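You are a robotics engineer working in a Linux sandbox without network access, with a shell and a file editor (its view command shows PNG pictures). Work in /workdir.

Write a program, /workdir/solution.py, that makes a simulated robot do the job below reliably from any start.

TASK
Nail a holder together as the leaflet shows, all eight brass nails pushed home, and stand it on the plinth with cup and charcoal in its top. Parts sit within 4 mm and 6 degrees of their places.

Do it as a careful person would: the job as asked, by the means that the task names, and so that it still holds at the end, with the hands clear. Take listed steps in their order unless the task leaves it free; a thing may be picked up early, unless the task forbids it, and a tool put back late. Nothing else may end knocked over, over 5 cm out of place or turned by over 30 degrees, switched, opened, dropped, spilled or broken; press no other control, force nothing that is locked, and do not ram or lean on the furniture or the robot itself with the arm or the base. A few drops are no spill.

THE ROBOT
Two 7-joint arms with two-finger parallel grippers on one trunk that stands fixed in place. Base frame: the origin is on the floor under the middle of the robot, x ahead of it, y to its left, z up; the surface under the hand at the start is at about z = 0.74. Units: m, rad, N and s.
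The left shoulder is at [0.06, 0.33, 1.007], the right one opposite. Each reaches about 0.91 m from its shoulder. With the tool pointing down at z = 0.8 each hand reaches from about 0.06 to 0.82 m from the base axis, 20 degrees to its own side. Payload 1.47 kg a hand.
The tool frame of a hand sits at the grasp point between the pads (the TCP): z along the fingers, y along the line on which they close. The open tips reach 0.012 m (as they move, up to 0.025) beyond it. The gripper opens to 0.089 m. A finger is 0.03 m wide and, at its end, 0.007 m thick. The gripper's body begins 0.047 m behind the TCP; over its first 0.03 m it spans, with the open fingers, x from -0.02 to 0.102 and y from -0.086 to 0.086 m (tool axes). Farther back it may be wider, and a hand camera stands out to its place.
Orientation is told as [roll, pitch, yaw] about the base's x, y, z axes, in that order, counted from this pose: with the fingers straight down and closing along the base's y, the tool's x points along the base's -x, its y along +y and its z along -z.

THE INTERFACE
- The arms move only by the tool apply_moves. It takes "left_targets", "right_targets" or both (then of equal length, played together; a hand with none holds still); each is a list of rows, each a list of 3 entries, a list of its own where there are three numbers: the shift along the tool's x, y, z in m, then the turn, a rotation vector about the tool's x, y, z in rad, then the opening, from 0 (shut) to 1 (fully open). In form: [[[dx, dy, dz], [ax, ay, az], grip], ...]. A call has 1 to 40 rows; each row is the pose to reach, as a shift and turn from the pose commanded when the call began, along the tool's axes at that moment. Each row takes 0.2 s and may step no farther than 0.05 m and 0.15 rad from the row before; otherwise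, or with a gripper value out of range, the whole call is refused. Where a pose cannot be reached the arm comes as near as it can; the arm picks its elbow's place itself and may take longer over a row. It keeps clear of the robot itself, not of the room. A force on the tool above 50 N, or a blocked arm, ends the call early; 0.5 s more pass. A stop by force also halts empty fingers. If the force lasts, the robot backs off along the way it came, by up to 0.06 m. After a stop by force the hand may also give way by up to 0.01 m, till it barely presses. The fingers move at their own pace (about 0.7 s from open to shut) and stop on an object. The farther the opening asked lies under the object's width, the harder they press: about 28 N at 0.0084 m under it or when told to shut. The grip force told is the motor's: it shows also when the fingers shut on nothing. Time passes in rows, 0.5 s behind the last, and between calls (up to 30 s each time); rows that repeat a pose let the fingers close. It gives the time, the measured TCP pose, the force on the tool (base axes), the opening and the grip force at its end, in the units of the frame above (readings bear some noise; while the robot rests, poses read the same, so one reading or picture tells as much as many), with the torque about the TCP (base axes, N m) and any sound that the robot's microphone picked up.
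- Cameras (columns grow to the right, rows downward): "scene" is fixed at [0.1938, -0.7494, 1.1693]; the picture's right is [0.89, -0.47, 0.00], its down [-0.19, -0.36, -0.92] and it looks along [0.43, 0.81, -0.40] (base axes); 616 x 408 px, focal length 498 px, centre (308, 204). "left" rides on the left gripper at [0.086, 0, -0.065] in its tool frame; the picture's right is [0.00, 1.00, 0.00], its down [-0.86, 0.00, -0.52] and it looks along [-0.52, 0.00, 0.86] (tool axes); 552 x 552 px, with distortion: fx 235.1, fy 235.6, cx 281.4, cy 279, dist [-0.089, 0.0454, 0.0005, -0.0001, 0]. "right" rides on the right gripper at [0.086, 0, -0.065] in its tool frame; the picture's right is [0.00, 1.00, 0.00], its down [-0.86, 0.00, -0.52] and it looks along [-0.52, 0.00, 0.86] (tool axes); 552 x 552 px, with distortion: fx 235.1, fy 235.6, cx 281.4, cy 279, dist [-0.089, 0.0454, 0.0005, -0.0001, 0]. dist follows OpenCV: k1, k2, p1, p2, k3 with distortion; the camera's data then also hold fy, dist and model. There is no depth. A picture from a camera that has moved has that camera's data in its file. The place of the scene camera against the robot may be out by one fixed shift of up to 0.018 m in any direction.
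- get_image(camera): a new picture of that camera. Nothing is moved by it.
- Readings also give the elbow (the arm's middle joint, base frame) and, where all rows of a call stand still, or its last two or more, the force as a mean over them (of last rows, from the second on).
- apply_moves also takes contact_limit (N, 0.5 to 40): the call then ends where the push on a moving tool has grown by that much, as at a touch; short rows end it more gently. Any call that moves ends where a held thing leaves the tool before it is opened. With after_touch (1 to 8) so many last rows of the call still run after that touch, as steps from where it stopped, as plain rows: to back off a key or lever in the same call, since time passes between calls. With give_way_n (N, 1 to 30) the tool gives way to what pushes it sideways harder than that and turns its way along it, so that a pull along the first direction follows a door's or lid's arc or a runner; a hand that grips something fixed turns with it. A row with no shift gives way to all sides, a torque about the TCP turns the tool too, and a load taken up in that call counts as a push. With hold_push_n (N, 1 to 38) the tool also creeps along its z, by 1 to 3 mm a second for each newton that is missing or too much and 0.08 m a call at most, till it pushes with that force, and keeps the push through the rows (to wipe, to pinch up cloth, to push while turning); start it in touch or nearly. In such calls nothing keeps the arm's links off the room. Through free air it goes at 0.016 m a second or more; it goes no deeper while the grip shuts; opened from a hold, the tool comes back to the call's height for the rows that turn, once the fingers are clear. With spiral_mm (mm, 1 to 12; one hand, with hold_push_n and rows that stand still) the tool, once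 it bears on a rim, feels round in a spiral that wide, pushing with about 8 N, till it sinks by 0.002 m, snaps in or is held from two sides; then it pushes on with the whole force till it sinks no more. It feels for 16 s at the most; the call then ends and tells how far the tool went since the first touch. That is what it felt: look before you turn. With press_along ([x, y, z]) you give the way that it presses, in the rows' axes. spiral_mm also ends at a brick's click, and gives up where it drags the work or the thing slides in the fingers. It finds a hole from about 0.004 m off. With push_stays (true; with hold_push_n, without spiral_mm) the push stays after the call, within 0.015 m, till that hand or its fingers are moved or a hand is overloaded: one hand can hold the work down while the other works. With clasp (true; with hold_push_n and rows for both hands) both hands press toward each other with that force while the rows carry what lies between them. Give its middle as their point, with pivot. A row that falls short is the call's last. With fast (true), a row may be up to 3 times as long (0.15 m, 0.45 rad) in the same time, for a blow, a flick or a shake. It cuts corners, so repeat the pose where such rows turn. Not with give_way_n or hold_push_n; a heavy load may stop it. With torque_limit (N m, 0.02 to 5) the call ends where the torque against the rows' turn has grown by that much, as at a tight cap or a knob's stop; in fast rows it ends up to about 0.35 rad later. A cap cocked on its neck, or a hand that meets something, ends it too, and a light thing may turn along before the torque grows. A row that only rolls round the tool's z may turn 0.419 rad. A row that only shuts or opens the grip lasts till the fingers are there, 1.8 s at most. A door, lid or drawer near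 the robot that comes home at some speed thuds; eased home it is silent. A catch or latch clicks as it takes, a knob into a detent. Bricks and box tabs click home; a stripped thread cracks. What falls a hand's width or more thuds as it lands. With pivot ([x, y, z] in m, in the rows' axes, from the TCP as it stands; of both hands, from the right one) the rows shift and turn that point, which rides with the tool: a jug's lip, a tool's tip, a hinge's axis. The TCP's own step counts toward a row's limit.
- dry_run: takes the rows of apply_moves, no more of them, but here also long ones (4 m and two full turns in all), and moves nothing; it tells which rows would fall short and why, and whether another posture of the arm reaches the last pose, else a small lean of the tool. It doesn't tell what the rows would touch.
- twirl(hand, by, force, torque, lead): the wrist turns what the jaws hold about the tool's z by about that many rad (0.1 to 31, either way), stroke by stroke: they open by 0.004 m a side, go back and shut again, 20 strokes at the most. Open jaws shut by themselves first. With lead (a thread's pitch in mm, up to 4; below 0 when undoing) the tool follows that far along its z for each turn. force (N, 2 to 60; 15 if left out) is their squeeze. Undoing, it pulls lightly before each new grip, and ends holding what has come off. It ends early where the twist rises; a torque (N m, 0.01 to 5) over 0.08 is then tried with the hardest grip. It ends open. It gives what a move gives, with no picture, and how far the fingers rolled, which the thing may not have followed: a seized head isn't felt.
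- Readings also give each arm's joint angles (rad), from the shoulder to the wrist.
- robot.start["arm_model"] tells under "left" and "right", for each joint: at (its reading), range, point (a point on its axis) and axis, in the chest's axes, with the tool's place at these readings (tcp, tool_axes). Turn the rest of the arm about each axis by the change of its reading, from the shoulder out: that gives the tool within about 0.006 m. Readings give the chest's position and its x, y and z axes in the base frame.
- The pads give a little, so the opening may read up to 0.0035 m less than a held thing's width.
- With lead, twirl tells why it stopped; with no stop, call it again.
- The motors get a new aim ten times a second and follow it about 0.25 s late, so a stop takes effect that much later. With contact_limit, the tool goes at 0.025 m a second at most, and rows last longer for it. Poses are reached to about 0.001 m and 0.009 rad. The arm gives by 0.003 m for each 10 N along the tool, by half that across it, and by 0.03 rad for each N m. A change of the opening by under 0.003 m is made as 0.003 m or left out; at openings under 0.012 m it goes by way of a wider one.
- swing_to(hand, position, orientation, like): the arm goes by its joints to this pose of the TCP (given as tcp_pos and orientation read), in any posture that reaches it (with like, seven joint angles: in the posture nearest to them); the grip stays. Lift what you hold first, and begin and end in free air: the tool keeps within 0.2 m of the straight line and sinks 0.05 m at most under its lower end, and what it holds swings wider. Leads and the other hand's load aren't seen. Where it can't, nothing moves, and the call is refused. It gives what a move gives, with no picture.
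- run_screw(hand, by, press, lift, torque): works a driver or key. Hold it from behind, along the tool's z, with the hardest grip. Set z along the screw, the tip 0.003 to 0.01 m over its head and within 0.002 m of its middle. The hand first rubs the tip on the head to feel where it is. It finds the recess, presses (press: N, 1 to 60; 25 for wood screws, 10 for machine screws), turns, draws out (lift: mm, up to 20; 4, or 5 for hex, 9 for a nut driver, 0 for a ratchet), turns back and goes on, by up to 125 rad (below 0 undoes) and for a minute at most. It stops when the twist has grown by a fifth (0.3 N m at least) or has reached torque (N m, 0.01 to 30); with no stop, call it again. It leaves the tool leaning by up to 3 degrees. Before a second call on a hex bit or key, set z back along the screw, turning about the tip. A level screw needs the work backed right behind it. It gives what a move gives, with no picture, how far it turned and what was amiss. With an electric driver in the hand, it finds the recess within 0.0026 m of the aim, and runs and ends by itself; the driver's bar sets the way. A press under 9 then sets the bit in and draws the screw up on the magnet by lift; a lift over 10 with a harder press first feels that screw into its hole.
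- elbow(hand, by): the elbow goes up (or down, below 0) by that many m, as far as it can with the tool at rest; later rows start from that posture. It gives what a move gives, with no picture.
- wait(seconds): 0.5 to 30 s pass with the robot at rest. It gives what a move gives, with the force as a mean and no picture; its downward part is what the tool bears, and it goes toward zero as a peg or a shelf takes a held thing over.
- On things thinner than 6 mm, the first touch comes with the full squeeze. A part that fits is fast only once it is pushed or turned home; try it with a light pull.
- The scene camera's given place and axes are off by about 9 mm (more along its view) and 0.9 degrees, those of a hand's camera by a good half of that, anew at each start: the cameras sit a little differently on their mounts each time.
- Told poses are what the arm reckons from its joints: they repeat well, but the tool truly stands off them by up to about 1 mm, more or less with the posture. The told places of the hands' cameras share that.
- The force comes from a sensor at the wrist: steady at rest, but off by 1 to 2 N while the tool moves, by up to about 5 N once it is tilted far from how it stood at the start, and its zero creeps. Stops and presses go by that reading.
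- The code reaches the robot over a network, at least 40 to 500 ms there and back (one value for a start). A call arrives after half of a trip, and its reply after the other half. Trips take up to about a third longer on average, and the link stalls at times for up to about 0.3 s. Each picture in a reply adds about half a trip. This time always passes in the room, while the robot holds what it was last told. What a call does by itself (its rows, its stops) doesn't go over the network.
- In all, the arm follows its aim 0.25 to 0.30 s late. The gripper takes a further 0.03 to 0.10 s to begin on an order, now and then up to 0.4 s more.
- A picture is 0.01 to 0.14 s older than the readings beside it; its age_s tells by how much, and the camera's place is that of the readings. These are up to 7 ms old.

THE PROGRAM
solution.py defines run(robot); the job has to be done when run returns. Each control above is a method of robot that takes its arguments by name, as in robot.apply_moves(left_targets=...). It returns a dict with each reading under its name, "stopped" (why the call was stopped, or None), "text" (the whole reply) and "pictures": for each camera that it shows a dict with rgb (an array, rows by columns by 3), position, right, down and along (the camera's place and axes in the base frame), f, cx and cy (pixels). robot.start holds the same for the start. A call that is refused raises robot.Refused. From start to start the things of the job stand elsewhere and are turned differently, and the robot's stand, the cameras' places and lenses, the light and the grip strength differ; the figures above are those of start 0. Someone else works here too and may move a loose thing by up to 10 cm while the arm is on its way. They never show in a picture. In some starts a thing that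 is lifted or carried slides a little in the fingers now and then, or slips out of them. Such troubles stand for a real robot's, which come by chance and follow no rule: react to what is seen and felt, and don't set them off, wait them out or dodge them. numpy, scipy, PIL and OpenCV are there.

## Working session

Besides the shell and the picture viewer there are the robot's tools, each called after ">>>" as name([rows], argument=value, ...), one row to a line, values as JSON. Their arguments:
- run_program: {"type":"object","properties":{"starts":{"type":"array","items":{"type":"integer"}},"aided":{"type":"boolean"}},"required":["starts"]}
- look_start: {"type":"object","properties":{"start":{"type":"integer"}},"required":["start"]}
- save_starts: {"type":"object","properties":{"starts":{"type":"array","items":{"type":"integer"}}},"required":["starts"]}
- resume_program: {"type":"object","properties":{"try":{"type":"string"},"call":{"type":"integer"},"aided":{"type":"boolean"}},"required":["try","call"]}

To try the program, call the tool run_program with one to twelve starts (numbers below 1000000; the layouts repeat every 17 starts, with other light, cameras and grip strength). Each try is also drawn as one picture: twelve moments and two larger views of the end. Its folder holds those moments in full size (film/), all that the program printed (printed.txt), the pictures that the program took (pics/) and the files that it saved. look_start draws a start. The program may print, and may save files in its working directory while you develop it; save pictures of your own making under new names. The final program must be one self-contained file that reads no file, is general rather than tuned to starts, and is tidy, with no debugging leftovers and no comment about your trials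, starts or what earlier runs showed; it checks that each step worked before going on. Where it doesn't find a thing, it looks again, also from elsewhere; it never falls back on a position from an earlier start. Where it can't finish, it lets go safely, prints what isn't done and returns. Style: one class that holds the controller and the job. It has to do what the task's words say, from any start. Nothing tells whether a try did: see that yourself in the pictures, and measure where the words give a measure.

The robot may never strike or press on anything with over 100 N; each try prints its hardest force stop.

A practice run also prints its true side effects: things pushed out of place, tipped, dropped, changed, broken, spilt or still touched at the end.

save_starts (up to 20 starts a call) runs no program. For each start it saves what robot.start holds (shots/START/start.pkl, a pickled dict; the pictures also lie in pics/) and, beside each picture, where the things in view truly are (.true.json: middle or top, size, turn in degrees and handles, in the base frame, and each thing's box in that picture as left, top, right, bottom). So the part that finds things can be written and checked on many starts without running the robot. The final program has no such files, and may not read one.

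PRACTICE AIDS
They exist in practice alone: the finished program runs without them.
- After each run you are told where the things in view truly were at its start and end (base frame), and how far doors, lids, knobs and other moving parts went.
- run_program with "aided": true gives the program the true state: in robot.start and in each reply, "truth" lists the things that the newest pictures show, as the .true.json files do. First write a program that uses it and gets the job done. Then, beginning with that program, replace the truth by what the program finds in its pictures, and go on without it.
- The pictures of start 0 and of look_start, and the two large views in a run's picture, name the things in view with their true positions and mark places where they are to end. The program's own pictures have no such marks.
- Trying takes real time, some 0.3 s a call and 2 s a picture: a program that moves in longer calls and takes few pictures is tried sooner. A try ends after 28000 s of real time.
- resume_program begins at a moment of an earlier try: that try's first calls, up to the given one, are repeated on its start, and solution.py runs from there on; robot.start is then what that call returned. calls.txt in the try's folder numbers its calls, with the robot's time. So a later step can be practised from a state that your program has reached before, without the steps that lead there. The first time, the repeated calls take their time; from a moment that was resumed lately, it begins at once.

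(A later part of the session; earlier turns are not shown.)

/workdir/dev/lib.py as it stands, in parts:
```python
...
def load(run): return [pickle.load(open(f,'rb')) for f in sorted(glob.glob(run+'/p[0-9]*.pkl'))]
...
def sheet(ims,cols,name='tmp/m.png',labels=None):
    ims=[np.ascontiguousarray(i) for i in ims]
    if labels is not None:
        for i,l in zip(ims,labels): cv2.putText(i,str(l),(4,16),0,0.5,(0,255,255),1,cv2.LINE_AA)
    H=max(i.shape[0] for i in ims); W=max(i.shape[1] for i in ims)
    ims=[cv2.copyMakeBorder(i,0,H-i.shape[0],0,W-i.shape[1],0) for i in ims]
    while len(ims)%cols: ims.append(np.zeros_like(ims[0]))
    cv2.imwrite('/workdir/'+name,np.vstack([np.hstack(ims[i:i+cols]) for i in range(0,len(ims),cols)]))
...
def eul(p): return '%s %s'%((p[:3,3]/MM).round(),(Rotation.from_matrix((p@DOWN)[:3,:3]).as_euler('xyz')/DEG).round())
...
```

>>> run_program(starts=[216,233,250,228,229,230,231,232,234,235,236,237], aided=false)

```text
start 216: the program ran to its end; ended at 1889 s after 945 calls; force stops 0; side effects: none; picture: runs/038_start216/film.png
truly, at the start (base frame, m): small plinth middle [0.742, -0.065, 0.76], turned 16.0 degrees; drilled side panel middle [0.61, 0.378, 0.78], turned -105.0 degrees; drilled side panel middle [0.564, 0.391, 0.78], turned -105.0 degrees; drilled keyhole panel middle [0.744, 0.429, 0.764], turned -172.0 degrees; drilled keyhole panel middle [0.727, 0.553, 0.764], turned -172.0 degrees; tin cup middle [0.9, -0.221, 0.76], turned 8.0 degrees; charcoal tablet middle [0.757, -0.245, 0.748], turned -87.0 degrees; brass dome nail middle [0.549, -0.018, 0.744], turned 116.0 degrees; brass dome nail middle [0.56, 0.082, 0.744], turned 174.0 degrees; slotted block middle [0.587, 0.384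, 0.754], turned -105.0 degrees; nail block middle [0.612, -0.12, 0.746], turned -90.0 degrees
truly, at the end (base frame, m): small plinth middle [0.745, -0.13, 0.76], turned 17.0 degrees; drilled side panel middle [0.735, -0.093, 0.835], turned -72.0 degrees; drilled side panel middle [0.757, -0.165, 0.835], turned 107.0 degrees; drilled keyhole panel middle [0.715, -0.139, 0.836], turned 17.0 degrees; drilled keyhole panel middle [0.776, -0.12, 0.836], turned -163.0 degrees; tin cup middle [0.746, -0.13, 0.884], turned 18.0 degrees; charcoal tablet middle [0.746, -0.131, 0.876], turned -136.0 degrees; brass dome nail middle [0.702, -0.099, 0.885], turned 114.0 degrees; brass dome nail middle [0.73, -0.169, 0.785], turned -113.0 degrees; brass dome nail middle [0.727, -0.179, 0.885], turned -134.0 degrees; brass dome nail middle [0.711, -0.105, 0.785], turned -71.0 degrees; slotted block middle [0.587, 0.385, 0.754], turned -105.0 degrees; nail block middle [0.612, -0.12, 0.746], turned -90.0 degrees; panel rest middle [0.736, 0.489, 0.75], turned -82.0 degrees
T#289 the right hand missed the fallen nail 10
T#439 a nail leans too much in the fingers
T#820 the plinth isn't where it was
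The holder is nailed together and stands on the plinth with cup and charcoal.
real 3418 cpu 453

start 233: the program ran to its end; ended at 7757 s after 3333 calls; force stops 0; side effects: none; picture: runs/038_start233/film.png
truly, at the start (base frame, m): small plinth middle [0.742, -0.065, 0.76], turned 16.0 degrees; drilled side panel middle [0.61, 0.378, 0.78], turned -105.0 degrees; drilled side panel middle [0.564, 0.391, 0.78], turned -105.0 degrees; drilled keyhole panel middle [0.744, 0.429, 0.764], turned -172.0 degrees; drilled keyhole panel middle [0.727, 0.553, 0.764], turned -172.0 degrees; tin cup middle [0.9, -0.221, 0.76], turned 8.0 degrees; charcoal tablet middle [0.757, -0.245, 0.748], turned -87.0 degrees; brass dome nail middle [0.549, -0.018, 0.744], turned 116.0 degrees; nail block middle [0.612, -0.12, 0.746], turned -90.0 degrees; slotted block middle [0.587, 0.384, 0.754], turned -105.0 degrees
truly, at the end (base frame, m): small plinth middle [0.74, -0.064, 0.76], turned 17.0 degrees; drilled side panel middle [0.734, 0.058, 0.801], turned 175.0 degrees; drilled side panel middle [0.733, 0.132, 0.801], turned -175.0 degrees; drilled keyhole panel middle [0.734, 0.095, 0.833], turned -180.0 degrees; drilled keyhole panel middle [0.734, 0.095, 0.769], turned -180.0 degrees; tin cup middle [0.9, -0.221, 0.76], turned 8.0 degrees; charcoal tablet middle [0.757, -0.245, 0.748], turned -87.0 degrees; brass dome nail middle [0.683, 0.128, 0.828], turned 166.0 degrees; brass dome nail middle [0.784, 0.054, 0.834], turned 139.0 degrees; brass dome nail middle [0.788, -0.06, 0.743], turned -155.0 degrees; brass dome nail middle [0.684, 0.062, 0.828], turned 73.0 degrees; slotted block middle [0.586, 0.385, 0.754], turned -106.0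 degrees; nail block middle [0.612, -0.12, 0.746], turned -90.0 degrees; panel rest middle [0.736, 0.488, 0.75], turned -82.0 degrees
T#211 the right hand met something
T#293 the right hand missed the fallen nail 10
T#428 the nail 5 slipped out of the left hand
T#833 the fallen nail 13 slipped out of the right hand
T#986 the right hand met something
T#1234 there is no way to hold the fallen nail 22
T#1452 there is no way to hold the fallen nail 28
T#1668 there is no way to hold the fallen nail 34
T#1885 there is no way to hold the fallen nail 40
T#2100 there is no way to hold the fallen nail 46
T#2322 there is no way to hold the fallen nail 52
T#2520 there is no way to hold the fallen nail 58
T#2726 there is no way to hold the fallen nail 64
T#2930 there is no way to hold the fallen nail 70
T#3134 there is no way to hold the fallen nail 76
T#3328 there is no way to hold the fallen nail 82
Stopped because there is no way to hold the fallen nail 82. Not done: push nail 4 home in keyhole panel 2; stand the holder on the plinth; hang the cup in the holder; lay the charcoal in the cup
real 13251 cpu 7373

start 250: the program ran to its end; ended at 8715 s after 3601 calls; force stops 0; side effects: none; picture: runs/038_start250/film.png
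truly, at the start (base frame, m): small plinth middle [0.742, -0.065, 0.76], turned 16.0 degrees; drilled side panel middle [0.61, 0.378, 0.78], turned -105.0 degrees; drilled side panel middle [0.564, 0.391, 0.78], turned -105.0 degrees; drilled keyhole panel middle [0.744, 0.429, 0.764], turned -172.0 degrees; drilled keyhole panel middle [0.727, 0.553, 0.764], turned -172.0 degrees; tin cup middle [0.9, -0.221, 0.76], turned 8.0 degrees; charcoal tablet middle [0.757, -0.245, 0.748], turned -87.0 degrees; slotted block middle [0.587, 0.384, 0.754], turned -105.0 degrees; nail block middle [0.612, -0.12, 0.746], turned -90.0 degrees
truly, at the end (base frame, m): small plinth middle [0.756, -0.058, 0.76], turned 17.0 degrees; drilled side panel middle [0.734, 0.057, 0.801], turned 175.0 degrees; drilled side panel middle [0.734, 0.132, 0.801], turned -175.0 degrees; drilled keyhole panel middle [0.734, 0.095, 0.833], turned -180.0 degrees; drilled keyhole panel middle [0.734, 0.095, 0.769], turned -180.0 degrees; tin cup middle [0.9, -0.221, 0.76], turned 8.0 degrees; charcoal tablet middle [0.757, -0.245, 0.748], turned -87.0 degrees; brass dome nail middle [0.684, 0.128, 0.828], turned 91.0 degrees; brass dome nail middle [0.844, 0.021, 0.743], turned 168.0 degrees; brass dome nail middle [0.684, 0.061, 0.828], turned -107.0 degrees; brass dome nail middle [0.784, 0.053, 0.834], turned 71.0 degrees; slotted block middle [0.587, 0.385, 0.754], turned -104.0 degrees; nail block middle [0.612, -0.12, 0.746], turned -90.0 degrees; panel rest middle [0.736, 0.489, 0.75], turned -82.0 degrees
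T#216 the right hand met something
T#251 the nail 5 isn't where it was
T#572 the right hand met something
T#1097 there is no way to hold the fallen nail 22
T#1105 the right hand met something
T#1286 the right hand met something
T#1473 the right hand met something
T#1546 the right hand met something
T#1861 the right hand met something
T#1934 the right hand met something
T#1972 the right hand met something
T#2161 the right hand met something
T#2507 the right hand met something
T#2693 the right hand met something
T#2844 the right hand met something
T#3100 there is no way to hold the fallen nail 70
T#3323 there is no way to hold the fallen nail 76
T#3408 the right hand met something
T#3566 the right hand met something
T#3597 the right hand met something
Stopped because the right hand met something. Not done: push nail 4 home in keyhole panel 2; stand the holder on the plinth; hang the cup in the holder; lay the charcoal in the cup
real 14315 cpu 7767

start 228: the program ran to its end; ended at 1852 s after 832 calls; force stops 1, the hardest at 50 N; side effects: none; picture: runs/038_start228/film.png
truly, at the start (base frame, m): small plinth middle [0.554, -0.367, 0.76], turned 125.0 degrees; drilled side panel middle [0.335, 0.212, 0.78], turned -90.0 degrees; drilled side panel middle [0.287, 0.211, 0.78], turned -90.0 degrees; drilled keyhole panel middle [0.531, 0.297, 0.764], turned -179.0 degrees; drilled keyhole panel middle [0.529, 0.422, 0.764], turned -179.0 degrees; tin cup middle [0.31, -0.447, 0.76], turned -51.0 degrees; charcoal tablet middle [0.305, -0.15, 0.748], turned -34.0 degrees; brass dome nail middle [0.333, -0.028, 0.744], turned 120.0 degrees; brass dome nail middle [0.444, -0.348, 0.744], turned -159.0 degrees; brass dome nail middle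 [0.433, -0.407, 0.744], turned 148.0 degrees; brass dome nail middle [0.282, -0.205, 0.744], turned 149.0 degrees; brass dome nail middle [0.459, -0.247, 0.744], turned 76.0 degrees; brass dome nail middle [0.346, 0.036, 0.744], turned -70.0 degrees; brass dome nail middle [0.504, -0.27, 0.744], turned 52.0 degrees; nail block middle [0.362, -0.27, 0.746], turned -90.0 degrees; leaflet middle [0.697, -0.001, 0.873], turned -90.0 degrees
truly, at the end (base frame, m): small plinth middle [0.554, -0.366, 0.76], turned 125.0 degrees; drilled side panel middle [0.524, -0.387, 0.835], turned 35.0 degrees; drilled side panel middle [0.585, -0.345, 0.835], turned -145.0 degrees; drilled keyhole panel middle [0.536, -0.34, 0.836], turned -55.0 degrees; drilled keyhole panel middle [0.573, -0.392, 0.836], turned 125.0 degrees; tin cup middle [0.554, -0.366, 0.884], turned -54.0 degrees; charcoal tablet middle [0.554, -0.367, 0.876], turned -9.0 degrees; brass dome nail middle [0.597, -0.369, 0.785], turned 36.0 degrees; brass dome nail middle [0.539, -0.417, 0.885], turned 36.0 degrees; brass dome nail middle [0.57, -0.316, 0.885], turned 57.0 degrees; brass dome nail middle [0.607, -0.369, 0.885], turned 34.0 degrees; brass dome nail middle [0.542, -0.407, 0.785], turned 35.0 degrees; panel rest middle [0.53, 0.357, 0.75], turned -89.0 degrees; slotted block middle [0.31, 0.211, 0.754], turned -90.0 degrees; nail block middle [0.362, -0.27, 0.746], turned -90.0 degrees; light switch middle [0.783, -0.55, 1.15], turned to 8.0 degrees (shut -8.0, open 8.0)
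truly, parts that move: light switch turns from -8 (shut) to 8 (open) degrees: 8 at the start, 8 to 8 on the way, 8 at the end
T#353 the keyhole panel 2 slipped out of the left hand
T#392 the right hand met something
T#411 the left hand met something
T#429 the left hand met something
T#452 the right arm finds no free way
T#551 the nail 2 slipped out of the right hand
The holder is nailed together and stands on the plinth with cup and charcoal.
real 3392 cpu 643

start 229: the program ran to its end; ended at 1472 s after 763 calls; force stops 0; side effects: none; picture: runs/038_start229/film.png
truly, at the start (base frame, m): small plinth middle [0.579, -0.049, 0.76], turned 25.0 degrees; drilled side panel middle [0.454, 0.499, 0.78], turned -98.0 degrees; drilled side panel middle [0.406, 0.506, 0.78], turned -98.0 degrees; drilled keyhole panel middle [0.622, 0.491, 0.764], turned -167.0 degrees; drilled keyhole panel middle [0.595, 0.613, 0.764], turned -167.0 degrees; tin cup middle [0.48, -0.244, 0.76], turned 152.0 degrees; charcoal tablet middle [0.663, -0.2, 0.748], turned 134.0 degrees; brass dome nail middle [0.384, -0.089, 0.744], turned 168.0 degrees; brass dome nail middle [0.408, 0.142, 0.744], turned 91.0 degrees; brass dome nail middle [0.579, -0.165, 0.744], turned -121.0 degrees; brass dome nail middle [0.395, 0.179, 0.744], turned -130.0 degrees; brass dome nail middle [0.396, -0.149, 0.744], turned -124.0 degrees; brass dome nail middle [0.468, 0.156, 0.744], turned 64.0 degrees; nail block middle [0.462, -0.07, 0.746], turned -90.0 degrees; leaflet middle [0.786, 0.197, 0.873], turned -90.0 degrees; slotted block middle [0.43, 0.503, 0.754], turned -98.0 degrees
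truly, at the end (base frame, m): small plinth middle [0.579, -0.048, 0.76], turned 25.0 degrees; drilled side panel middle [0.595, -0.082, 0.835], turned 116.0 degrees; drilled side panel middle [0.563, -0.015, 0.835], turned -65.0 degrees; drilled keyhole panel middle [0.55, -0.062, 0.836], turned 25.0 degrees; drilled keyhole panel middle [0.608, -0.035, 0.836], turned -155.0 degrees; tin cup middle [0.579, -0.049, 0.884], turned -155.0 degrees; charcoal tablet middle [0.581, -0.048, 0.876], turned -4.0 degrees; brass dome nail middle [0.541, -0.03, 0.785], turned -65.0 degrees; brass dome nail middle [0.569, -0.09, 0.785], turned -64.0 degrees; brass dome nail middle [0.532, -0.025, 0.885], turned 110.0 degrees; brass dome nail middle [0.567, -0.1, 0.885], turned -64.0 degrees; slotted block middle [0.429, 0.503, 0.754], turned -98.0 degrees; nail block middle [0.462, -0.07, 0.746], turned -90.0 degrees; panel rest middle [0.609, 0.55, 0.75], turned -77.0 degrees; leaflet middle [0.786, 0.197, 0.873], turned -90.0 degrees
truly, parts that move: light switch turns from -8 (shut) to 8 (open) degrees: 8 at the start, 8 to 8 on the way, 8 at the end
T#643 a nail leans too much in the fingers
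The holder is nailed together and stands on the plinth with cup and charcoal.
real 2555 cpu 254

start 230: the program ran to its end; ended at 1226 s after 652 calls; force stops 0; side effects: none; picture: runs/038_start230/film.png
truly, at the start (base frame, m): small plinth middle [0.553, -0.188, 0.76], turned -77.0 degrees; drilled side panel middle [0.414, 0.326, 0.78], turned -104.0 degrees; drilled side panel middle [0.367, 0.338, 0.78], turned -104.0 degrees; drilled keyhole panel middle [0.558, 0.344, 0.764], turned 170.0 degrees; drilled keyhole panel middle [0.58, 0.467, 0.764], turned 170.0 degrees; tin cup middle [0.642, -0.362, 0.76], turned 169.0 degrees; charcoal tablet middle [0.455, -0.393, 0.748], turned 168.0 degrees; brass dome nail middle [0.532, -0.338, 0.744], turned -128.0 degrees; brass dome nail middle [0.387, 0.049, 0.744], turned 7.0 degrees; brass dome nail middle [0.411, -0.363, 0.744], turned 56.0 degrees; brass dome nail middle [0.351, 0.01, 0.744], turned -23.0 degrees; brass dome nail middle [0.353, -0.35, 0.744], turned 29.0 degrees; brass dome nail middle [0.527, -0.28, 0.744], turned 38.0 degrees; brass dome nail middle [0.342, -0.306, 0.744], turned -82.0 degrees; brass dome nail middle [0.39, -0.083, 0.744], turned -47.0 degrees; nail block middle [0.412, -0.22, 0.746], turned -90.0 degrees
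truly, at the end (base frame, m): small plinth middle [0.553, -0.188, 0.76], turned -77.0 degrees; drilled side panel middle [0.59, -0.18, 0.835], turned -167.0 degrees; drilled side panel middle [0.517, -0.197, 0.835], turned 12.0 degrees; drilled keyhole panel middle [0.546, -0.157, 0.836], turned -77.0 degrees; drilled keyhole panel middle [0.56, -0.22, 0.836], turned 103.0 degrees; tin cup middle [0.555, -0.188, 0.884], turned 102.0 degrees; charcoal tablet middle [0.555, -0.187, 0.876], turned 154.0 degrees; brass dome nail middle [0.506, -0.166, 0.885], turned -169.0 degrees; brass dome nail middle [0.591, -0.207, 0.785], turned 13.0 degrees; brass dome nail middle [0.515, -0.17, 0.785], turned -168.0 degrees; brass dome nail middle [0.601, -0.211, 0.885], turned 13.0 degrees; brass dome nail middle [0.52, -0.23, 0.885], turned 12.0 degrees; slotted block middle [0.39, 0.332, 0.754], turned -104.0 degrees; nail block middle [0.412, -0.22, 0.746], turned -90.0 degrees; panel rest middle [0.569, 0.403, 0.75], turned -100.0 degrees; leaflet middle [0.746, 0.04, 0.873], turned -90.0 degrees
truly, parts that move: light switch turns from -8 (shut) to 8 (open) degrees: 8 at the start, 8 to 8 on the way, 8 at the end
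The holder is nailed together and stands on the plinth with cup and charcoal.
real 2395 cpu 207

start 231: the program ran to its end; ended at 1381 s after 687 calls; force stops 0; side effects: none; picture: runs/038_start231/film.png
truly, at the start (base frame, m): small plinth middle [0.576, -0.227, 0.76], turned -96.0 degrees; drilled side panel middle [0.47, 0.322, 0.78], turned -98.0 degrees; drilled side panel middle [0.423, 0.328, 0.78], turned -98.0 degrees; drilled keyhole panel middle [0.628, 0.294, 0.764], turned -169.0 degrees; drilled keyhole panel middle [0.603, 0.417, 0.764], turned -169.0 degrees; tin cup middle [0.566, -0.368, 0.76], turned -112.0 degrees; charcoal tablet middle [0.413, -0.065, 0.748], turned 28.0 degrees; brass dome nail middle [0.555, -0.468, 0.744], turned -173.0 degrees; brass dome nail middle [0.641, -0.381, 0.744], turned -63.0 degrees; brass dome nail middle [0.682, -0.446, 0.744], turned 176.0 degrees; brass dome nail middle [0.673, -0.29, 0.744], turned -168.0 degrees; brass dome nail middle [0.42, -0.01, 0.744], turned 172.0 degrees; nail block middle [0.462, -0.27, 0.746], turned -90.0 degrees; leaflet middle [0.796, -0.01, 0.873], turned -90.0 degrees; slotted block middle [0.447, 0.325, 0.754], turned -98.0 degrees
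truly, at the end (base frame, m): small plinth middle [0.576, -0.227, 0.76], turned -96.0 degrees; drilled side panel middle [0.614, -0.231, 0.835], turned 174.0 degrees; drilled side panel middle [0.54, -0.224, 0.835], turned -6.0 degrees; drilled keyhole panel middle [0.574, -0.26, 0.836], turned 84.0 degrees; drilled keyhole panel middle [0.58, -0.196, 0.836], turned -96.0 degrees; tin cup middle [0.577, -0.228, 0.884], turned -96.0 degrees; charcoal tablet middle [0.578, -0.229, 0.876], turned 29.0 degrees; brass dome nail middle [0.607, -0.257, 0.785], turned -6.0 degrees; brass dome nail middle [0.541, -0.25, 0.785], turned -6.0 degrees; brass dome nail middle [0.615, -0.264, 0.885], turned -6.0 degrees; brass dome nail middle [0.532, -0.256, 0.885], turned 5.0 degrees; slotted block middle [0.446, 0.325, 0.754], turned -98.0 degrees; nail block middle [0.462, -0.27, 0.746], turned -90.0 degrees; panel rest middle [0.616, 0.353, 0.75], turned -79.0 degrees; leaflet middle [0.796, -0.01, 0.873], turned -90.0 degrees; short slat middle [0.452, 0.66, 0.753], turned 0.0 degrees
truly, parts that move: light switch turns from -8 (shut) to 8 (open) degrees: 8 at the start, 8 to 8 on the way, 8 at the end
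T#551 the left hand missed the nail 5
The holder is nailed together and stands on the plinth with cup and charcoal.
real 2541 cpu 179

start 232: the program ran to its end; ended at 1219 s after 675 calls; force stops 0; side effects: none; picture: runs/038_start232/film.png
truly, at the start (base frame, m): small plinth middle [0.622, -0.12, 0.76], turned -68.0 degrees; drilled side panel middle [0.455, 0.367, 0.78], turned -74.0 degrees; drilled side panel middle [0.409, 0.354, 0.78], turned -74.0 degrees; drilled keyhole panel middle [0.661, 0.369, 0.764], turned 177.0 degrees; drilled keyhole panel middle [0.667, 0.494, 0.764], turned 177.0 degrees; tin cup middle [0.764, -0.303, 0.76], turned -80.0 degrees; charcoal tablet middle [0.551, -0.22, 0.748], turned -46.0 degrees; brass dome nail middle [0.508, -0.304, 0.744], turned -155.0 degrees; brass dome nail middle [0.437, -0.298, 0.744], turned -67.0 degrees; brass dome nail middle [0.451, -0.05, 0.744], turned 160.0 degrees; brass dome nail middle [0.621, -0.334, 0.744], turned -76.0 degrees; brass dome nail middle [0.513, -0.042, 0.744], turned 134.0 degrees; brass dome nail middle [0.394, -0.017, 0.744], turned 137.0 degrees; brass dome nail middle [0.394, -0.055, 0.744], turned -99.0 degrees; brass dome nail middle [0.668, -0.254, 0.744], turned 112.0 degrees; nail block middle [0.462, -0.17, 0.746], turned -90.0 degrees
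truly, at the end (base frame, m): small plinth middle [0.622, -0.12, 0.76], turned -68.0 degrees; drilled side panel middle [0.658, -0.107, 0.835], turned -159.0 degrees; drilled side panel middle [0.588, -0.135, 0.835], turned 22.0 degrees; drilled keyhole panel middle [0.635, -0.151, 0.836], turned 112.0 degrees; drilled keyhole panel middle [0.611, -0.091, 0.836], turned -68.0 degrees; tin cup middle [0.625, -0.12, 0.884], turned -69.0 degrees; charcoal tablet middle [0.625, -0.121, 0.876], turned -24.0 degrees; brass dome nail middle [0.674, -0.136, 0.885], turned 20.0 degrees; brass dome nail middle [0.597, -0.166, 0.885], turned 21.0 degrees; brass dome nail middle [0.664, -0.133, 0.785], turned 21.0 degrees; brass dome nail middle [0.602, -0.158, 0.785], turned 22.0 degrees; slotted block middle [0.432, 0.361, 0.754], turned -74.0 degrees; nail block middle [0.462, -0.17, 0.746], turned -90.0 degrees; panel rest middle [0.664, 0.429, 0.75], turned -93.0 degrees; leaflet middle [0.796, 0.09, 0.873], turned -90.0 degrees
The holder is nailed together and stands on the plinth with cup and charcoal.
real 2180 cpu 174

start 234: the program ran to its end; ended at 1465 s after 808 calls; force stops 0; side effects: none; picture: runs/038_start234/film.png
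truly, at the start (base frame, m): small plinth middle [0.615, -0.002, 0.76], turned -100.0 degrees; drilled side panel middle [0.464, 0.499, 0.78], turned -87.0 degrees; drilled side panel middle [0.416, 0.496, 0.78], turned -87.0 degrees; drilled keyhole panel middle [0.59, 0.445, 0.764], turned -178.0 degrees; drilled keyhole panel middle [0.586, 0.57, 0.764], turned -178.0 degrees; tin cup middle [0.614, -0.116, 0.76], turned -180.0 degrees; charcoal tablet middle [0.764, -0.184, 0.748], turned 31.0 degrees; brass dome nail middle [0.436, 0.034, 0.744], turned -126.0 degrees; brass dome nail middle [0.41, -0.071, 0.744], turned -61.0 degrees; brass dome nail middle [0.438, 0.164, 0.744], turned 141.0 degrees; brass dome nail middle [0.514, 0.049, 0.744], turned -73.0 degrees; brass dome nail middle [0.374, -0.158, 0.744], turned 139.0 degrees; nail block middle [0.462, -0.07, 0.746], turned -90.0 degrees; leaflet middle [0.79, 0.203, 0.873], turned -89.0 degrees; slotted block middle [0.44, 0.498, 0.754], turned -87.0 degrees
truly, at the end (base frame, m): small plinth middle [0.615, -0.002, 0.76], turned -100.0 degrees; drilled side panel middle [0.578, 0.005, 0.835], turned -10.0 degrees; drilled side panel middle [0.653, -0.008, 0.835], turned 170.0 degrees; drilled keyhole panel middle [0.62, 0.03, 0.836], turned -100.0 degrees; drilled keyhole panel middle [0.609, -0.034, 0.836], turned 80.0 degrees; tin cup middle [0.617, -0.003, 0.884], turned -100.0 degrees; charcoal tablet middle [0.617, -0.001, 0.876], turned 90.0 degrees; brass dome nail middle [0.586, 0.03, 0.785], turned 118.0 degrees; brass dome nail middle [0.579, 0.038, 0.885], turned -164.0 degrees; slotted block middle [0.44, 0.498, 0.754], turned -87.0 degrees; nail block middle [0.462, -0.07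, 0.746], turned -90.0 degrees; panel rest middle [0.588, 0.505, 0.75], turned -88.0 degrees; leaflet middle [0.79, 0.203, 0.873], turned -89.0 degrees
truly, parts that move: light switch turns from -8 (shut) to 8 (open) degrees: 8 at the start, 8 to 8 on the way, 8 at the end
The holder is nailed together and stands on the plinth with cup and charcoal.
real 2742 cpu 246

start 235: the program ran to its end; ended at 1538 s after 862 calls; force stops 0; side effects: none; picture: runs/038_start235/film.png
truly, at the start (base frame, m): small plinth middle [0.647, -0.223, 0.76], turned -89.0 degrees; drilled side panel middle [0.527, 0.351, 0.78], turned -91.0 degrees; drilled side panel middle [0.479, 0.351, 0.78], turned -91.0 degrees; drilled keyhole panel middle [0.681, 0.275, 0.764], turned 179.0 degrees; drilled keyhole panel middle [0.684, 0.4, 0.764], turned 179.0 degrees; tin cup middle [0.651, -0.368, 0.76], turned 107.0 degrees; charcoal tablet middle [0.807, -0.391, 0.748], turned 48.0 degrees; brass dome nail middle [0.457, -0.122, 0.744], turned -79.0 degrees; brass dome nail middle [0.429, -0.405, 0.744], turned -147.0 degrees; brass dome nail middle [0.514, -0.384, 0.744], turned 12.0 degrees; brass dome nail middle [0.485, -0.05, 0.744], turned 88.0 degrees; brass dome nail middle [0.431, -0.074, 0.744], turned 157.0 degrees; brass dome nail middle [0.481, -0.443, 0.744], turned -43.0 degrees; nail block middle [0.512, -0.27, 0.746], turned -90.0 degrees; leaflet middle [0.846, -0.01, 0.873], turned -90.0 degrees
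truly, at the end (base frame, m): small plinth middle [0.648, -0.224, 0.76], turned -89.0 degrees; drilled side panel middle [0.686, -0.225, 0.835], turned 180.0 degrees; drilled side panel middle [0.611, -0.224, 0.835], turned 0.0 degrees; drilled keyhole panel middle [0.648, -0.257, 0.836], turned 90.0 degrees; drilled keyhole panel middle [0.649, -0.193, 0.836], turned -90.0 degrees; tin cup middle [0.65, -0.225, 0.884], turned 90.0 degrees; charcoal tablet middle [0.649, -0.225, 0.876], turned 153.0 degrees; brass dome nail middle [0.682, -0.198, 0.785], turned 179.0 degrees; brass dome nail middle [0.607, -0.192, 0.885], turned 180.0 degrees; brass dome nail middle [0.607, -0.257, 0.885], turned -6.0 degrees; brass dome nail middle [0.682, -0.251, 0.785], turned -1.0 degrees; brass dome nail middle [0.69, -0.192, 0.885], turned 1.0 degrees; slotted block middle [0.503, 0.351, 0.754], turned -91.0 degrees; nail block middle [0.512, -0.27, 0.746], turned -90.0 degrees; leaflet middle [0.846, -0.01, 0.873], turned -90.0 degrees; panel rest middle [0.682, 0.335, 0.75], turned -91.0 degrees
truly, parts that move: light switch turns from -8 (shut) to 8 (open) degrees: 8 at the start, 8 to 8 on the way, 8 at the end
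T#220 the nail 3 slipped out of the left hand
T#738 a nail leans too much in the fingers
The holder is nailed together and stands on the plinth with cup and charcoal.
real 2726 cpu 231

start 236: the program ran to its end; ended at 1322 s after 733 calls; force stops 0; side effects: none; picture: runs/038_start236/film.png
truly, at the start (base frame, m): small plinth middle [0.648, -0.163, 0.76], turned 37.0 degrees; drilled side panel middle [0.503, 0.39, 0.78], turned -67.0 degrees; drilled side panel middle [0.459, 0.371, 0.78], turned -67.0 degrees; drilled keyhole panel middle [0.664, 0.318, 0.764], turned -172.0 degrees; drilled keyhole panel middle [0.647, 0.442, 0.764], turned -172.0 degrees; tin cup middle [0.752, -0.343, 0.76], turned 5.0 degrees; charcoal tablet middle [0.603, -0.37, 0.748], turned -173.0 degrees; brass dome nail middle [0.536, -0.424, 0.744], turned 54.0 degrees; brass dome nail middle [0.467, 0.132, 0.744], turned -37.0 degrees; brass dome nail middle [0.673, -0.247, 0.744], turned -1.0 degrees; brass dome nail middle [0.555, -0.113, 0.744], turned -53.0 degrees; brass dome nail middle [0.441, 0.059, 0.744], turned 58.0 degrees; brass dome nail middle [0.505, -0.126, 0.743], turned -172.0 degrees; brass dome nail middle [0.456, -0.345, 0.744], turned 38.0 degrees; brass dome nail middle [0.414, -0.114, 0.744], turned 107.0 degrees; nail block middle [0.506, -0.211, 0.746], turned -84.0 degrees
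truly, at the end (base frame, m): small plinth middle [0.632, -0.187, 0.76], turned 35.0 degrees; drilled side panel middle [0.654, -0.218, 0.835], turned 125.0 degrees; drilled side panel middle [0.611, -0.157, 0.835], turned -55.0 degrees; drilled keyhole panel middle [0.606, -0.206, 0.836], turned 35.0 degrees; drilled keyhole panel middle [0.659, -0.169, 0.836], turned -145.0 degrees; tin cup middle [0.635, -0.189, 0.884], turned 34.0 degrees; charcoal tablet middle [0.636, -0.188, 0.876], turned -171.0 degrees; brass dome nail middle [0.63, -0.241, 0.885], turned 126.0 degrees; brass dome nail middle [0.684, -0.203, 0.885], turned 124.0 degrees; brass dome nail middle [0.63, -0.23, 0.785], turned -55.0 degrees; brass dome nail middle [0.635, -0.145, 0.785], turned 126.0 degrees; brass dome nail middle [0.592, -0.175, 0.785], turned 125.0 degrees; brass dome nail middle [0.582, -0.172, 0.885], turned 114.0 degrees; brass dome nail middle [0.636, -0.135, 0.885], turned 125.0 degrees; brass dome nail middle [0.673, -0.199, 0.785], turned 125.0 degrees; slotted block middle [0.481, 0.381, 0.754], turned -66.0 degrees
T#428 the nail 8 slipped out of the right hand
T#656 the plinth isn't where it was
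The holder is nailed together and stands on the plinth with cup and charcoal.
real 2412 cpu 208

start 237: the program ran to its end; ended at 1460 s after 740 calls; force stops 0; side effects: none; picture: runs/038_start237/film.png
truly, at the start (base frame, m): small plinth middle [0.572, -0.371, 0.76], turned 79.0 degrees; drilled side panel middle [0.51, 0.314, 0.78], turned -79.0 degrees; drilled side panel middle [0.463, 0.305, 0.78], turned -79.0 degrees; drilled keyhole panel middle [0.709, 0.321, 0.764], turned -180.0 degrees; drilled keyhole panel middle [0.708, 0.446, 0.764], turned -180.0 degrees; tin cup middle [0.757, -0.342, 0.76], turned -25.0 degrees; charcoal tablet middle [0.465, -0.074, 0.748], turned -33.0 degrees; brass dome nail middle [0.48, 0.189, 0.744], turned -100.0 degrees; brass dome nail middle [0.474, 0.014, 0.744], turned 59.0 degrees; brass dome nail middle [0.426, -0.125, 0.744], turned 163.0 degrees; brass dome nail middle [0.433, -0.274, 0.744], turned -73.0 degrees; nail block middle [0.512, -0.22, 0.746], turned -90.0 degrees; slotted block middle [0.487, 0.31, 0.754], turned -79.0 degrees; leaflet middle [0.837, 0.046, 0.873], turned -91.0 degrees
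truly, at the end (base frame, m): small plinth middle [0.572, -0.372, 0.76], turned 80.0 degrees; drilled side panel middle [0.609, -0.38, 0.835], turned 169.0 degrees; drilled side panel middle [0.535, -0.366, 0.835], turned -10.0 degrees; drilled keyhole panel middle [0.566, -0.404, 0.836], turned 80.0 degrees; drilled keyhole panel middle [0.578, -0.341, 0.836], turned -100.0 degrees; tin cup middle [0.573, -0.373, 0.884], turned -100.0 degrees; charcoal tablet middle [0.573, -0.372, 0.876], turned -121.0 degrees; brass dome nail middle [0.6, -0.405, 0.785], turned -12.0 degrees; brass dome nail middle [0.609, -0.353, 0.785], turned -11.0 degrees; brass dome nail middle [0.534, -0.393, 0.785], turned 168.0 degrees; brass dome nail middle [0.607, -0.413, 0.885], turned 168.0 degrees; brass dome nail middle [0.525, -0.398, 0.885], turned -9.0 degrees; brass dome nail middle [0.537, -0.333, 0.885], turned 171.0 degrees; brass dome nail middle [0.544, -0.341, 0.785], turned -22.0 degrees; brass dome nail middle [0.619, -0.348, 0.885], turned 169.0 degrees; slotted block middle [0.486, 0.31, 0.754], turned -79.0 degrees
The holder is nailed together and stands on the plinth with cup and charcoal.
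real 2448 cpu 235
```

```bash
cd /workdir; cat dev/L dev/G; for s in 216 233 250; do echo == $s; grep -E " nail [0-9.]+ [0-9.]+ <" runs/038_start$s/log.txt | head -9 | cut -c1-110; grep -E "located (plinth|nail block)|calibrated" runs/038_start$s/log.txt | cut -c1-120; done
```

```text
#!/bin/bash
awk -v a=$2 -v b=$3 '{n=substr($1,2)+0; if(n>=a&&n<=b)print}' /workdir/runs/$1/log.txt | sed 's/it found no way there; nothing moved//; s/   \. / /' | sed "s/the force on the tool changed by as much as was asked/CONTACT/; s/; the commanded pose.*//" | cut -c1-${4:-210}
#!/bin/bash
# summary lines: G run from to width
awk -v a=${2:-0} -v b=${3:-9999} '{n=substr($1,2)+0} n>=a && n<=b' /workdir/runs/$1/log.txt | grep -v "  \. \|STATE" | sed 's/ by \[/ by[/; s/\([0-9]\.[0-9][0-9]\)[0-9]*/\1/g' | cut -c1-${4:-150}
== 216
#25 38s nail 0.2288 0.9459 <[553.2 -25.2 744.5] [-115.4 90 0]>
#25 38s nail 0.2254 0.9451 <[610 201.4 744.5] [-38.7 90 0]>
#25 38s nail 0.211 0.9334 <[575.7 131.2 744.5] [-26.4 90 0]>
#25 38s nail 0.2068 0.9375 <[596.9 42.8 744.5] [-68 90 0]>
#25 38s nail 0.2036 0.9452 <[568.8 81.5 744.5] [-174.3 90 0]>
#25 38s nail 0.1959 0.9404 <[636.1 -241.9 744.5] [-25.7 90 0]>
#25 38s nail 0.1821 0.917 <[821.2 16.7 744.5] [38.5 90 0]>
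#25 38s nail 0.1793 0.9196 <[651.9 -9 744.5] [-154.4 90 0]>
#82 166s refit nail 8 0.9422 <[650.5 -8.9 744.4] [90 -0 -115.6]> by [-1.3803 0.149 -0.091] [0.0062 0.0134 0.05
#25 38s calibrated right 0.6968 <[734 170.4 740] [0 -0 -0]> <[-4.7 -3.7 -2.3] [0.2 0.1 0.4]>
#25 38s calibrated left 0.8097 <[733.2 170.6 740] [0 0 0.1]> <[-3.5 -0.9 11.3] [-0.2 -0.3 -0.1]>
#25 38s located plinth 0.6212 <[742.3 -64.6 739.3] [0 -0 16.4]>
#25 38s located nail block 0.6854 <[612.6 -119.7 739.4] [0 -0 0.1]>
== 233
#25 34s nail 0.2439 0.9264 <[552.6 -26.9 744.5] [-114.3 90 0]>
#25 34s nail 0.2137 0.9276 <[634.5 -243 744.5] [-25.6 90 0]>
#25 34s nail 0.2096 0.8152 <[820.5 12.5 744.5] [-87.5 90 0]>
#25 34s nail 0.2092 0.9285 <[608.6 201.7 744.5] [-37.4 90 0]>
#25 34s nail 0.208 0.8196 <[595 42.5 744.5] [-62.3 90 0]>
#25 34s nail 0.2002 0.8558 <[566.8 81.5 744.5] [-173.4 90 0]>
#25 34s nail 0.1936 0.9106 <[651.3 -10.9 744.5] [-153.3 90 0]>
#25 34s nail 0.1864 0.8207 <[574.4 131.1 744.5] [-23.3 90 0]>
#81 160s refit nail 7 0.9406 <[649.1 -9.2 744.2] [90 -0 -116.4]> by [-2.2312 1.6735 -0.2872] [-0.0136 -0.0186 
#25 34s calibrated right 0.7367 <[733.6 168.9 740] [0 0 -0]> <[-8.1 -3.6 0.6] [0.2 0.2 0.1]>
#25 34s calibrated left 0.7402 <[731.7 169.6 740] [0 0 -0.5]> <[-1 1.3 4] [0.1 -0.1 -0.1]>
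#25 34s located plinth 0.4264 <[741.4 -65.5 739.6] [-0 0 16.3]>
#25 34s located nail block 0.5414 <[611.2 -120.2 739.8] [0 -0 -0.2]>
== 250
#25 36s nail 0.2641 0.9391 <[552.4 -26.2 744.5] [-115.2 90 0]>
#25 36s nail 0.2372 0.8501 <[598 42.5 744.5] [-70.2 90 0]>
#25 36s nail 0.2338 0.9325 <[651.2 -10 744.5] [-154.5 90 0]>
#25 36s nail 0.225 0.9398 <[634.9 -242.8 744.5] [-25.9 90 0]>
#25 36s nail 0.2198 0.9022 <[570.3 81.3 744.5] [-174.8 90 0]>
#25 36s nail 0.2148 0.9346 <[610.9 201.6 744.5] [-38.6 90 0]>
#25 36s nail 0.2131 0.7951 <[821.3 14.2 744.5] [-83.7 90 0]>
#25 36s nail 0.1997 0.9062 <[576.5 131 744.5] [-26.3 90 0]>
#82 164s refit nail 3 0.9363 <[652.3 -8.7 744.4] [90 -0 -115.4]> by [1.0662 1.2341 -0.1361] [-0.0165 -0.0016 0
#25 36s calibrated right 0.8285 <[733.1 169.7 740] [0 0 0]> <[3 -0.1 -11.6] [-0 -0.8 -0.4]>
#25 36s calibrated left 0.7398 <[734.3 171.7 740] [-0 -0 0.5]> <[0.7 2.6 -0.8] [0.3 0.2 -0.8]>
#25 36s located plinth 0.512 <[741.6 -65.3 739.7] [-0 0 16.3]>
#25 36s located nail block 0.5876 <[611.6 -120.4 740.1] [-0 -0 0]>
```

```bash
cd /workdir && for s in 216 233 250; do echo == $s; grep -E "fallen nail [0-9.]+ \[|TROUBLE|aside|fetch" runs/038_start$s/log.txt | awk '{print}' | grep -vE "fetch (side|key|trough|holder|cup|char)" | cut -c1-125 | head -42; done
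```

```text
== 216
#27 65s   . pic 13 l take<fetch
#45 98s   . pic 16 l take<fetch
#65 135s   . pic 19 l take<fetch
#79 158s fetch nail 8 left 2.1 g30 right 1.0 g20 left 0.0 g0
#82 166s   . pic 22 l take<fetch
#93 192s   . pic 23 r hand_over<fetch
#95 194s   . pic 24 r hand_over<fetch
#106 215s   . pic 25 l hand_over<fetch
#108 217s   . pic 26 l hand_over<fetch
#152 288s fetch nail 5 right 0.3 g15 left 0.0 g0
#156 301s   . pic 29 r take<fetch
#165 321s   . pic 30 l hand_over<fetch
#167 324s   . pic 31 l hand_over<fetch
#212 424s   . pic 34 r push<set_aside
#243 479s fallen nail 0.228 [782.885 -11.322 744.5] 0.9242 <[783.4 -10.4 744.5] [120.7 90 0]>
#243 479s aside fallen nail 9 right 3.565 108
#247 517s   . pic 44 r take<set_aside
#282 583s fallen nail 0.2479 [550.635 71.4817 744.5] 0.8533 <[551.5 71.3 742] [0 0 0.6]>
#282 583s fetch fallen nail 10 right 1.2 g15 left 1.9 g3
#285 599s   . pic 54 r take<fetch
#289 607s TROUBLE the right hand missed the fallen nail 10 
#312 645s fallen nail 0.2236 [547.194 67.3165 744.5] 0.8953 <[548.2 68.5 744.5] [136.1 90 0]>
#312 645s fetch fallen nail 11 left 2.0 g25 right 1.0 g20 left 1.9 g3
#314 668s   . pic 64 l take<fetch
#324 689s   . pic 65 r hand_over<fetch
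#326 691s   . pic 66 r hand_over<fetch
#337 712s   . pic 67 l hand_over<fetch
#339 714s   . pic 68 l hand_over<fetch
#384 786s fetch nail 4 left 2.0 g30 right 1.0 g21 left 1.7 g4
#390 809s   . pic 71 l take<fetch
#399 829s   . pic 72 r hand_over<fetch
#401 831s   . pic 73 r hand_over<fetch
#414 857s   . pic 74 l hand_over<fetch
#416 859s   . pic 75 l hand_over<fetch
#439 901s TROUBLE a nail leans too much in the fingers 
#442 908s fetch nail 4 right 0.0 g20 left 2.3 g5
#446 917s   . pic 79 l hand_over<fetch
#448 919s   . pic 80 l hand_over<fetch
#497 1002s   . pic 83 l take<fetch
#502 1013s   . pic 84 l hand_over<fetch
#510 1029s   . pic 85 r hand_over<fetch
#512 1031s   . pic 86 r hand_over<fetch
== 233
#27 62s   . pic 13 l take<fetch
#44 94s   . pic 16 l take<fetch
#64 128s   . pic 19 l take<fetch
#78 152s fetch nail 7 left 2.1 g30 right 1.0 g26 left 0.0 g0
#81 160s   . pic 22 l take<fetch
#92 183s   . pic 23 r hand_over<fetch
#94 185s   . pic 24 r hand_over<fetch
#104 203s   . pic 25 l hand_over<fetch
#106 204s   . pic 26 l hand_over<fetch
#147 269s fetch nail 1 right 0.0 g15 left 0.0 g1
#151 281s   . pic 29 r take<fetch
#159 300s   . pic 30 l hand_over<fetch
#161 302s   . pic 31 l hand_over<fetch
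#208 403s   . pic 34 r push<set_aside
#211 410s TROUBLE the right hand met something 
#243 457s fallen nail 0.2041 [820.26 15.3912 744.5] 0.8867 <[821.2 15.4 744.5] [40.1 90 0]>
#249 496s   . pic 44 r push<set_aside
#284 552s fallen nail 0.1704 [790.389 -17.0631 744.5] 0.9085 <[791.1 -15.5 744.5] [42 90 0]>
#284 552s aside fallen nail 10 right 3.722 108
#289 592s   . pic 54 r take<set_aside
#293 603s TROUBLE the right hand missed the fallen nail 10 
#320 644s fallen nail 0.231 [784.592 -48.8788 744.5] 0.9031 <[785.1 -48.4 744.5] [62.1 90 0]>
#320 644s fetch nail 6 left 2.1 g31 right 1.0 g26 left 1.9 g3
#324 664s   . pic 64 l take<fetch
#334 684s   . pic 65 r hand_over<fetch
#336 686s   . pic 66 r hand_over<fetch
#346 702s   . pic 67 l hand_over<fetch
#348 704s   . pic 68 l hand_over<fetch
#394 773s fetch nail 5 left 2.0 g30 right 1.0 g20 left 1.7 g4
#400 793s   . pic 71 l take<fetch
#410 814s   . pic 72 r hand_over<fetch
#412 816s   . pic 73 r hand_over<fetch
#422 834s   . pic 74 l hand_over<fetch
#424 836s   . pic 75 l hand_over<fetch
#428 842s TROUBLE the nail 5 slipped out of the left hand 
#462 905s fallen nail 0.0766 [629.66 23.33 756.5] 0.2991 <[628.7 24.5 749.9] [86.5 71.3 71.9]>
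#473 926s fallen nail 0.0701 [683.66 -35.17 744.5] 0.0324 <[689.6 -35.8 740.8] [-9.4 -7.8 -1.4]>
#516 988s fallen nail 0.2171 [566.14 -208.784 744.5] 0.8819 <[567 -207.5 744.5] [72.9 90 0]>
#516 988s fetch nail 8 left 2.0 g30 right 1.0 g29 left 1.7 g4
#519 1007s   . pic 110 l take<fetch
#528 1027s   . pic 111 r hand_over<fetch
#530 1028s   . pic 112 r hand_over<fetch
== 250
#27 63s   . pic 13 l take<fetch
#45 96s   . pic 16 l take<fetch
#65 130s   . pic 19 l take<fetch
#79 156s fetch nail 3 left 2.1 g30 right 1.0 g25 left 0.0 g0
#82 164s   . pic 22 l take<fetch
#93 189s   . pic 23 r hand_over<fetch
#95 191s   . pic 24 r hand_over<fetch
#105 212s   . pic 25 l hand_over<fetch
#107 214s   . pic 26 l hand_over<fetch
#153 291s fetch nail 1 right 0.0 g15 left 0.0 g1
#157 302s   . pic 29 r take<fetch
#165 321s   . pic 30 l hand_over<fetch
#167 323s   . pic 31 l hand_over<fetch
#213 425s   . pic 34 r push<set_aside
#216 432s TROUBLE the right hand met something 
#247 482s fallen nail 0.1982 [820.779 13.6219 744.5] 0.8218 <[821.9 15.4 742] [-0 -0 -2.3]>
#247 482s fetch nail 5 left 2.1 g31 right 1.0 g21 left 1.9 g4
#251 507s   . pic 44 l take<fetch
#251 507s TROUBLE the nail 5 isn't where it was 
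#271 538s fallen nail 0.1561 [721.264 238.292 841.135] 0.0672 <[727.5 247.5 834.1] [-163 74.6 -160.6]>
#281 560s fallen nail 0.1417 [556.264 -13.7079 744.5] 0.9139 <[555.6 -13.3 744.5] [156.7 90 0]>
#281 560s fetch nail 6 left 2.8 g30 right 1.0 g26 left 1.9 g4
#285 586s   . pic 58 l take<fetch
#295 610s   . pic 59 r hand_over<fetch
#297 613s   . pic 60 r hand_over<fetch
#308 636s   . pic 61 l hand_over<fetch
#310 638s   . pic 62 l hand_over<fetch
#362 750s   . pic 65 r push<set_aside
#398 820s fallen nail 0.2196 [823.078 15.6387 744.5] 0.8114 <[825.3 15.9 744.5] [-121.2 90 0]>
#404 859s   . pic 75 r push<set_aside
#442 932s fallen nail 0.2056 [846.055 25.0803 744.5] 0.876 <[845.8 26.3 744.5] [106.9 90 0]>
#447 970s   . pic 85 r push<set_aside
#483 1036s fallen nail 0.1957 [845.827 26.0777 744.5] 0.8641 <[846 26.4 744.5] [106.3 90 0]>
#488 1074s   . pic 95 r push<set_aside
#524 1131s fallen nail 0.2076 [845.605 24.1824 744.5] 0.8956 <[846 26.4 744.5] [105.6 90 0]>
#529 1170s   . pic 105 r push<set_aside
#564 1232s fallen nail 0.2065 [847.194 25.7485 744.5] 0.8999 <[845.1 25.9 744.5] [104 90 0]>
#569 1270s   . pic 115 r push<set_aside
#572 1278s TROUBLE the right hand met something 
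#604 1327s fallen nail 0.1898 [846.148 24.621 744.5] 0.8749 <[846.3 26.8 744.5] [104.9 90 0]>
#604 1327s fetch nail 2 left 2.0 g30 right 1.0 g20 left 1.7 g3
#610 1349s   . pic 125 l take<fetch
```

```bash
cd /workdir && python3 - <<'EOF'
exec(open('dev/lib.py').read())
ims=[];lab=[]
for r,ns in (('250',(34,36,65)),('233',(44,54,59))):
    for n in ns:
        p=pickle.load(open('runs/038_start%s/p%03d.pkl'%(r,n),'rb')); ims.append((255*(p['rgb'][:,:,::-1]/255.)**0.7).astype(np.uint8)); lab.append('%s %d %s'%(r,n,p['name'])); print(r,n,eul(p['tool']))
sheet(ims,3,labels=lab)
EOF
dev/L 038_start250 209 217 200 | head -40
```

```text
250 34 [797. -26. 809.] [-33.  39. 177.]
250 36 [772. 137. 939.] [-17.  17. 118.]
250 65 [805. -19. 801.] [   9.   46. -130.]
233 44 [802. -12. 804.] [  10.   46. -125.]
233 54 [791. -20. 874.] [ -0. -26.   1.]
233 59 [ 736. -104.  914.] [  -3.   24. -168.]
#209 390s move l <[678.8 278.6 888.8] [-0.4 3.4 -179.5]> e [-0.1 -0.8 0.2] F [-0.2 0.2 -0.2] w 0 23.5
#209 390s === STATE 209 after push nail 2 home in keyhole panel 1
#209 390s === STEP push nail 3 home in keyhole panel 1
#209 390s pinch? 65.3293 <[818.8 8.7 769.1] [3.8 -28.7 44.4]> [7.2841 0.0413 13.6945] []
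#209 390s pinch? 44.3273 <[816.5 9 769] [-8.1 -39.5 75.2]> [12.5176 0.0223 13.5705] []
#209 390s pinch? 51.3617 <[818.6 4.3 768.3] [-8.6 5.4 94.8]> [-12.0994 0.0134 16.908] []
#209 390s pinch? 39.803 <[824.2 23.7 768.3] [1.7 34.3 148.1]> [-13.5482 0.2742 32.4489] []
#209 390s pinch? 48.4532 <[819.4 0.9 767.5] [-0 39.7 -134.4]> [-6.5936 -0.2878 27.7621] []
#209 390s pinch? 52.7612 <[817 3.7 767.6] [8.5 -2 -94]> [11.6894 -0.0152 16.0342] []
#209 390s pinch? 55.1541 <[820.4 11.1 768.3] [-0.1 -26.2 -53.2]> [14.578 0.115 23.0604] []
#209 390s pinch? 41.3739 <[825.2 24.3 768.2] [-1.1 -32.7 -29.9]> [13.7305 -0.316 32.2608] []
#209 390s push? 19.0528 <[-28.3 -11.2 23.2] [-17.6 41.5 -168.5]> [36.0172 1.5318 0] -0.0038
#209 390s push? 21.0224 <[-20.1 -28.1 24] [-20.9 31.8 -175.1]> [13.4358 14.7141 0] -0.0008
#209 390s push? 24.963 <[-3.2 -29.3 23] [-1.9 38.6 -139.7]> [-0.0789 15.3222 0] 0.0001
#209 390s push? 28.9719 <[5.4 -22 23.2] [-4.7 37.8 -152.3]> [-7.949 6.7244 0] 0.0086
#209 390s push? 12.6208 <[11 0.5 23.4] [24 38.3 -115.1]> [-41.6043 -42.1771 0] 0.0132
#209 390s push? 11.5616 <[11.3 -6.9 22.7] [-32.7 39 177.3]> [-22.4915 -52.6647 0] 0.0127
#209 390s push? 18.1155 <[-20 -7.3 24] [21.6 31.2 -130.1]> [25.6104 -31.6649 0] -0.0169
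#209 390s push? 19.3188 <[-20.4 -11.4 22.4] [1.1 43.3 -143.2]> [29.2755 0.2219 0] -0.0078
#210 421s move r <[561.8 -80.4 886] [-21 -43.1 104.5]> e [-0.2 -0.3 -0.4] F [-0.8 0.4 -0.7] w 88.6 0.2
#211 424s swing r <[796.7 -25.9 869.8] [-32.6 39.1 177.3]> e [0.1 0.2 0.1] F [-0.9 0.6 -0.6] w 88.6 0.1 q [0 1 0.5 1.4 0.2 0.1 -0.2]
#212 425s move r <[797.2 -25.9 810.1] [-32.8 39.1 177]> e [0.6 0.2 0.4] F [-0.7 0.2 -0.5] w 88.6 0.1
#213 425s pic 34 r push<set_aside
#213 425s refit nail 7 0.8505 <[819.8 14.1 744] [46.2 89.9 131]> by [-1.4976 -0.1086 -0.5476] [0.0482 0.0411 1.0938]
#214 427s move r <[795.2 -26.2 809.3] [-32.7 39.1 177.1]> e [0.1 0 0.1] F [-0.5 0.1 -0.5] w 0 20.8
#215 430s move r <[827.4 3 769.7] [-32.7 39 177.1]> e [-3.7 -4.3 6.1] F [-0.9 0.5 0.2] w 0 20.8 stopped in row 6 (right hand): CONTACT
#216 432s move r <[794.6 -26.4 809.2] [-32.7 39.1 177.1]> e [-0.5 -0.2 0] F [-1 0.3 -0.5] w 0 20.5
#216 432s TROUBLE the right hand met something 
#216 432s === STATE 216 trouble
#217 433s move r <[794.5 -26.7 819.1] [-32.7 39 177.1]> e [-0.6 -0.5 -0.1] F [-0.8 0.2 -0.6] w 0 20.5
```

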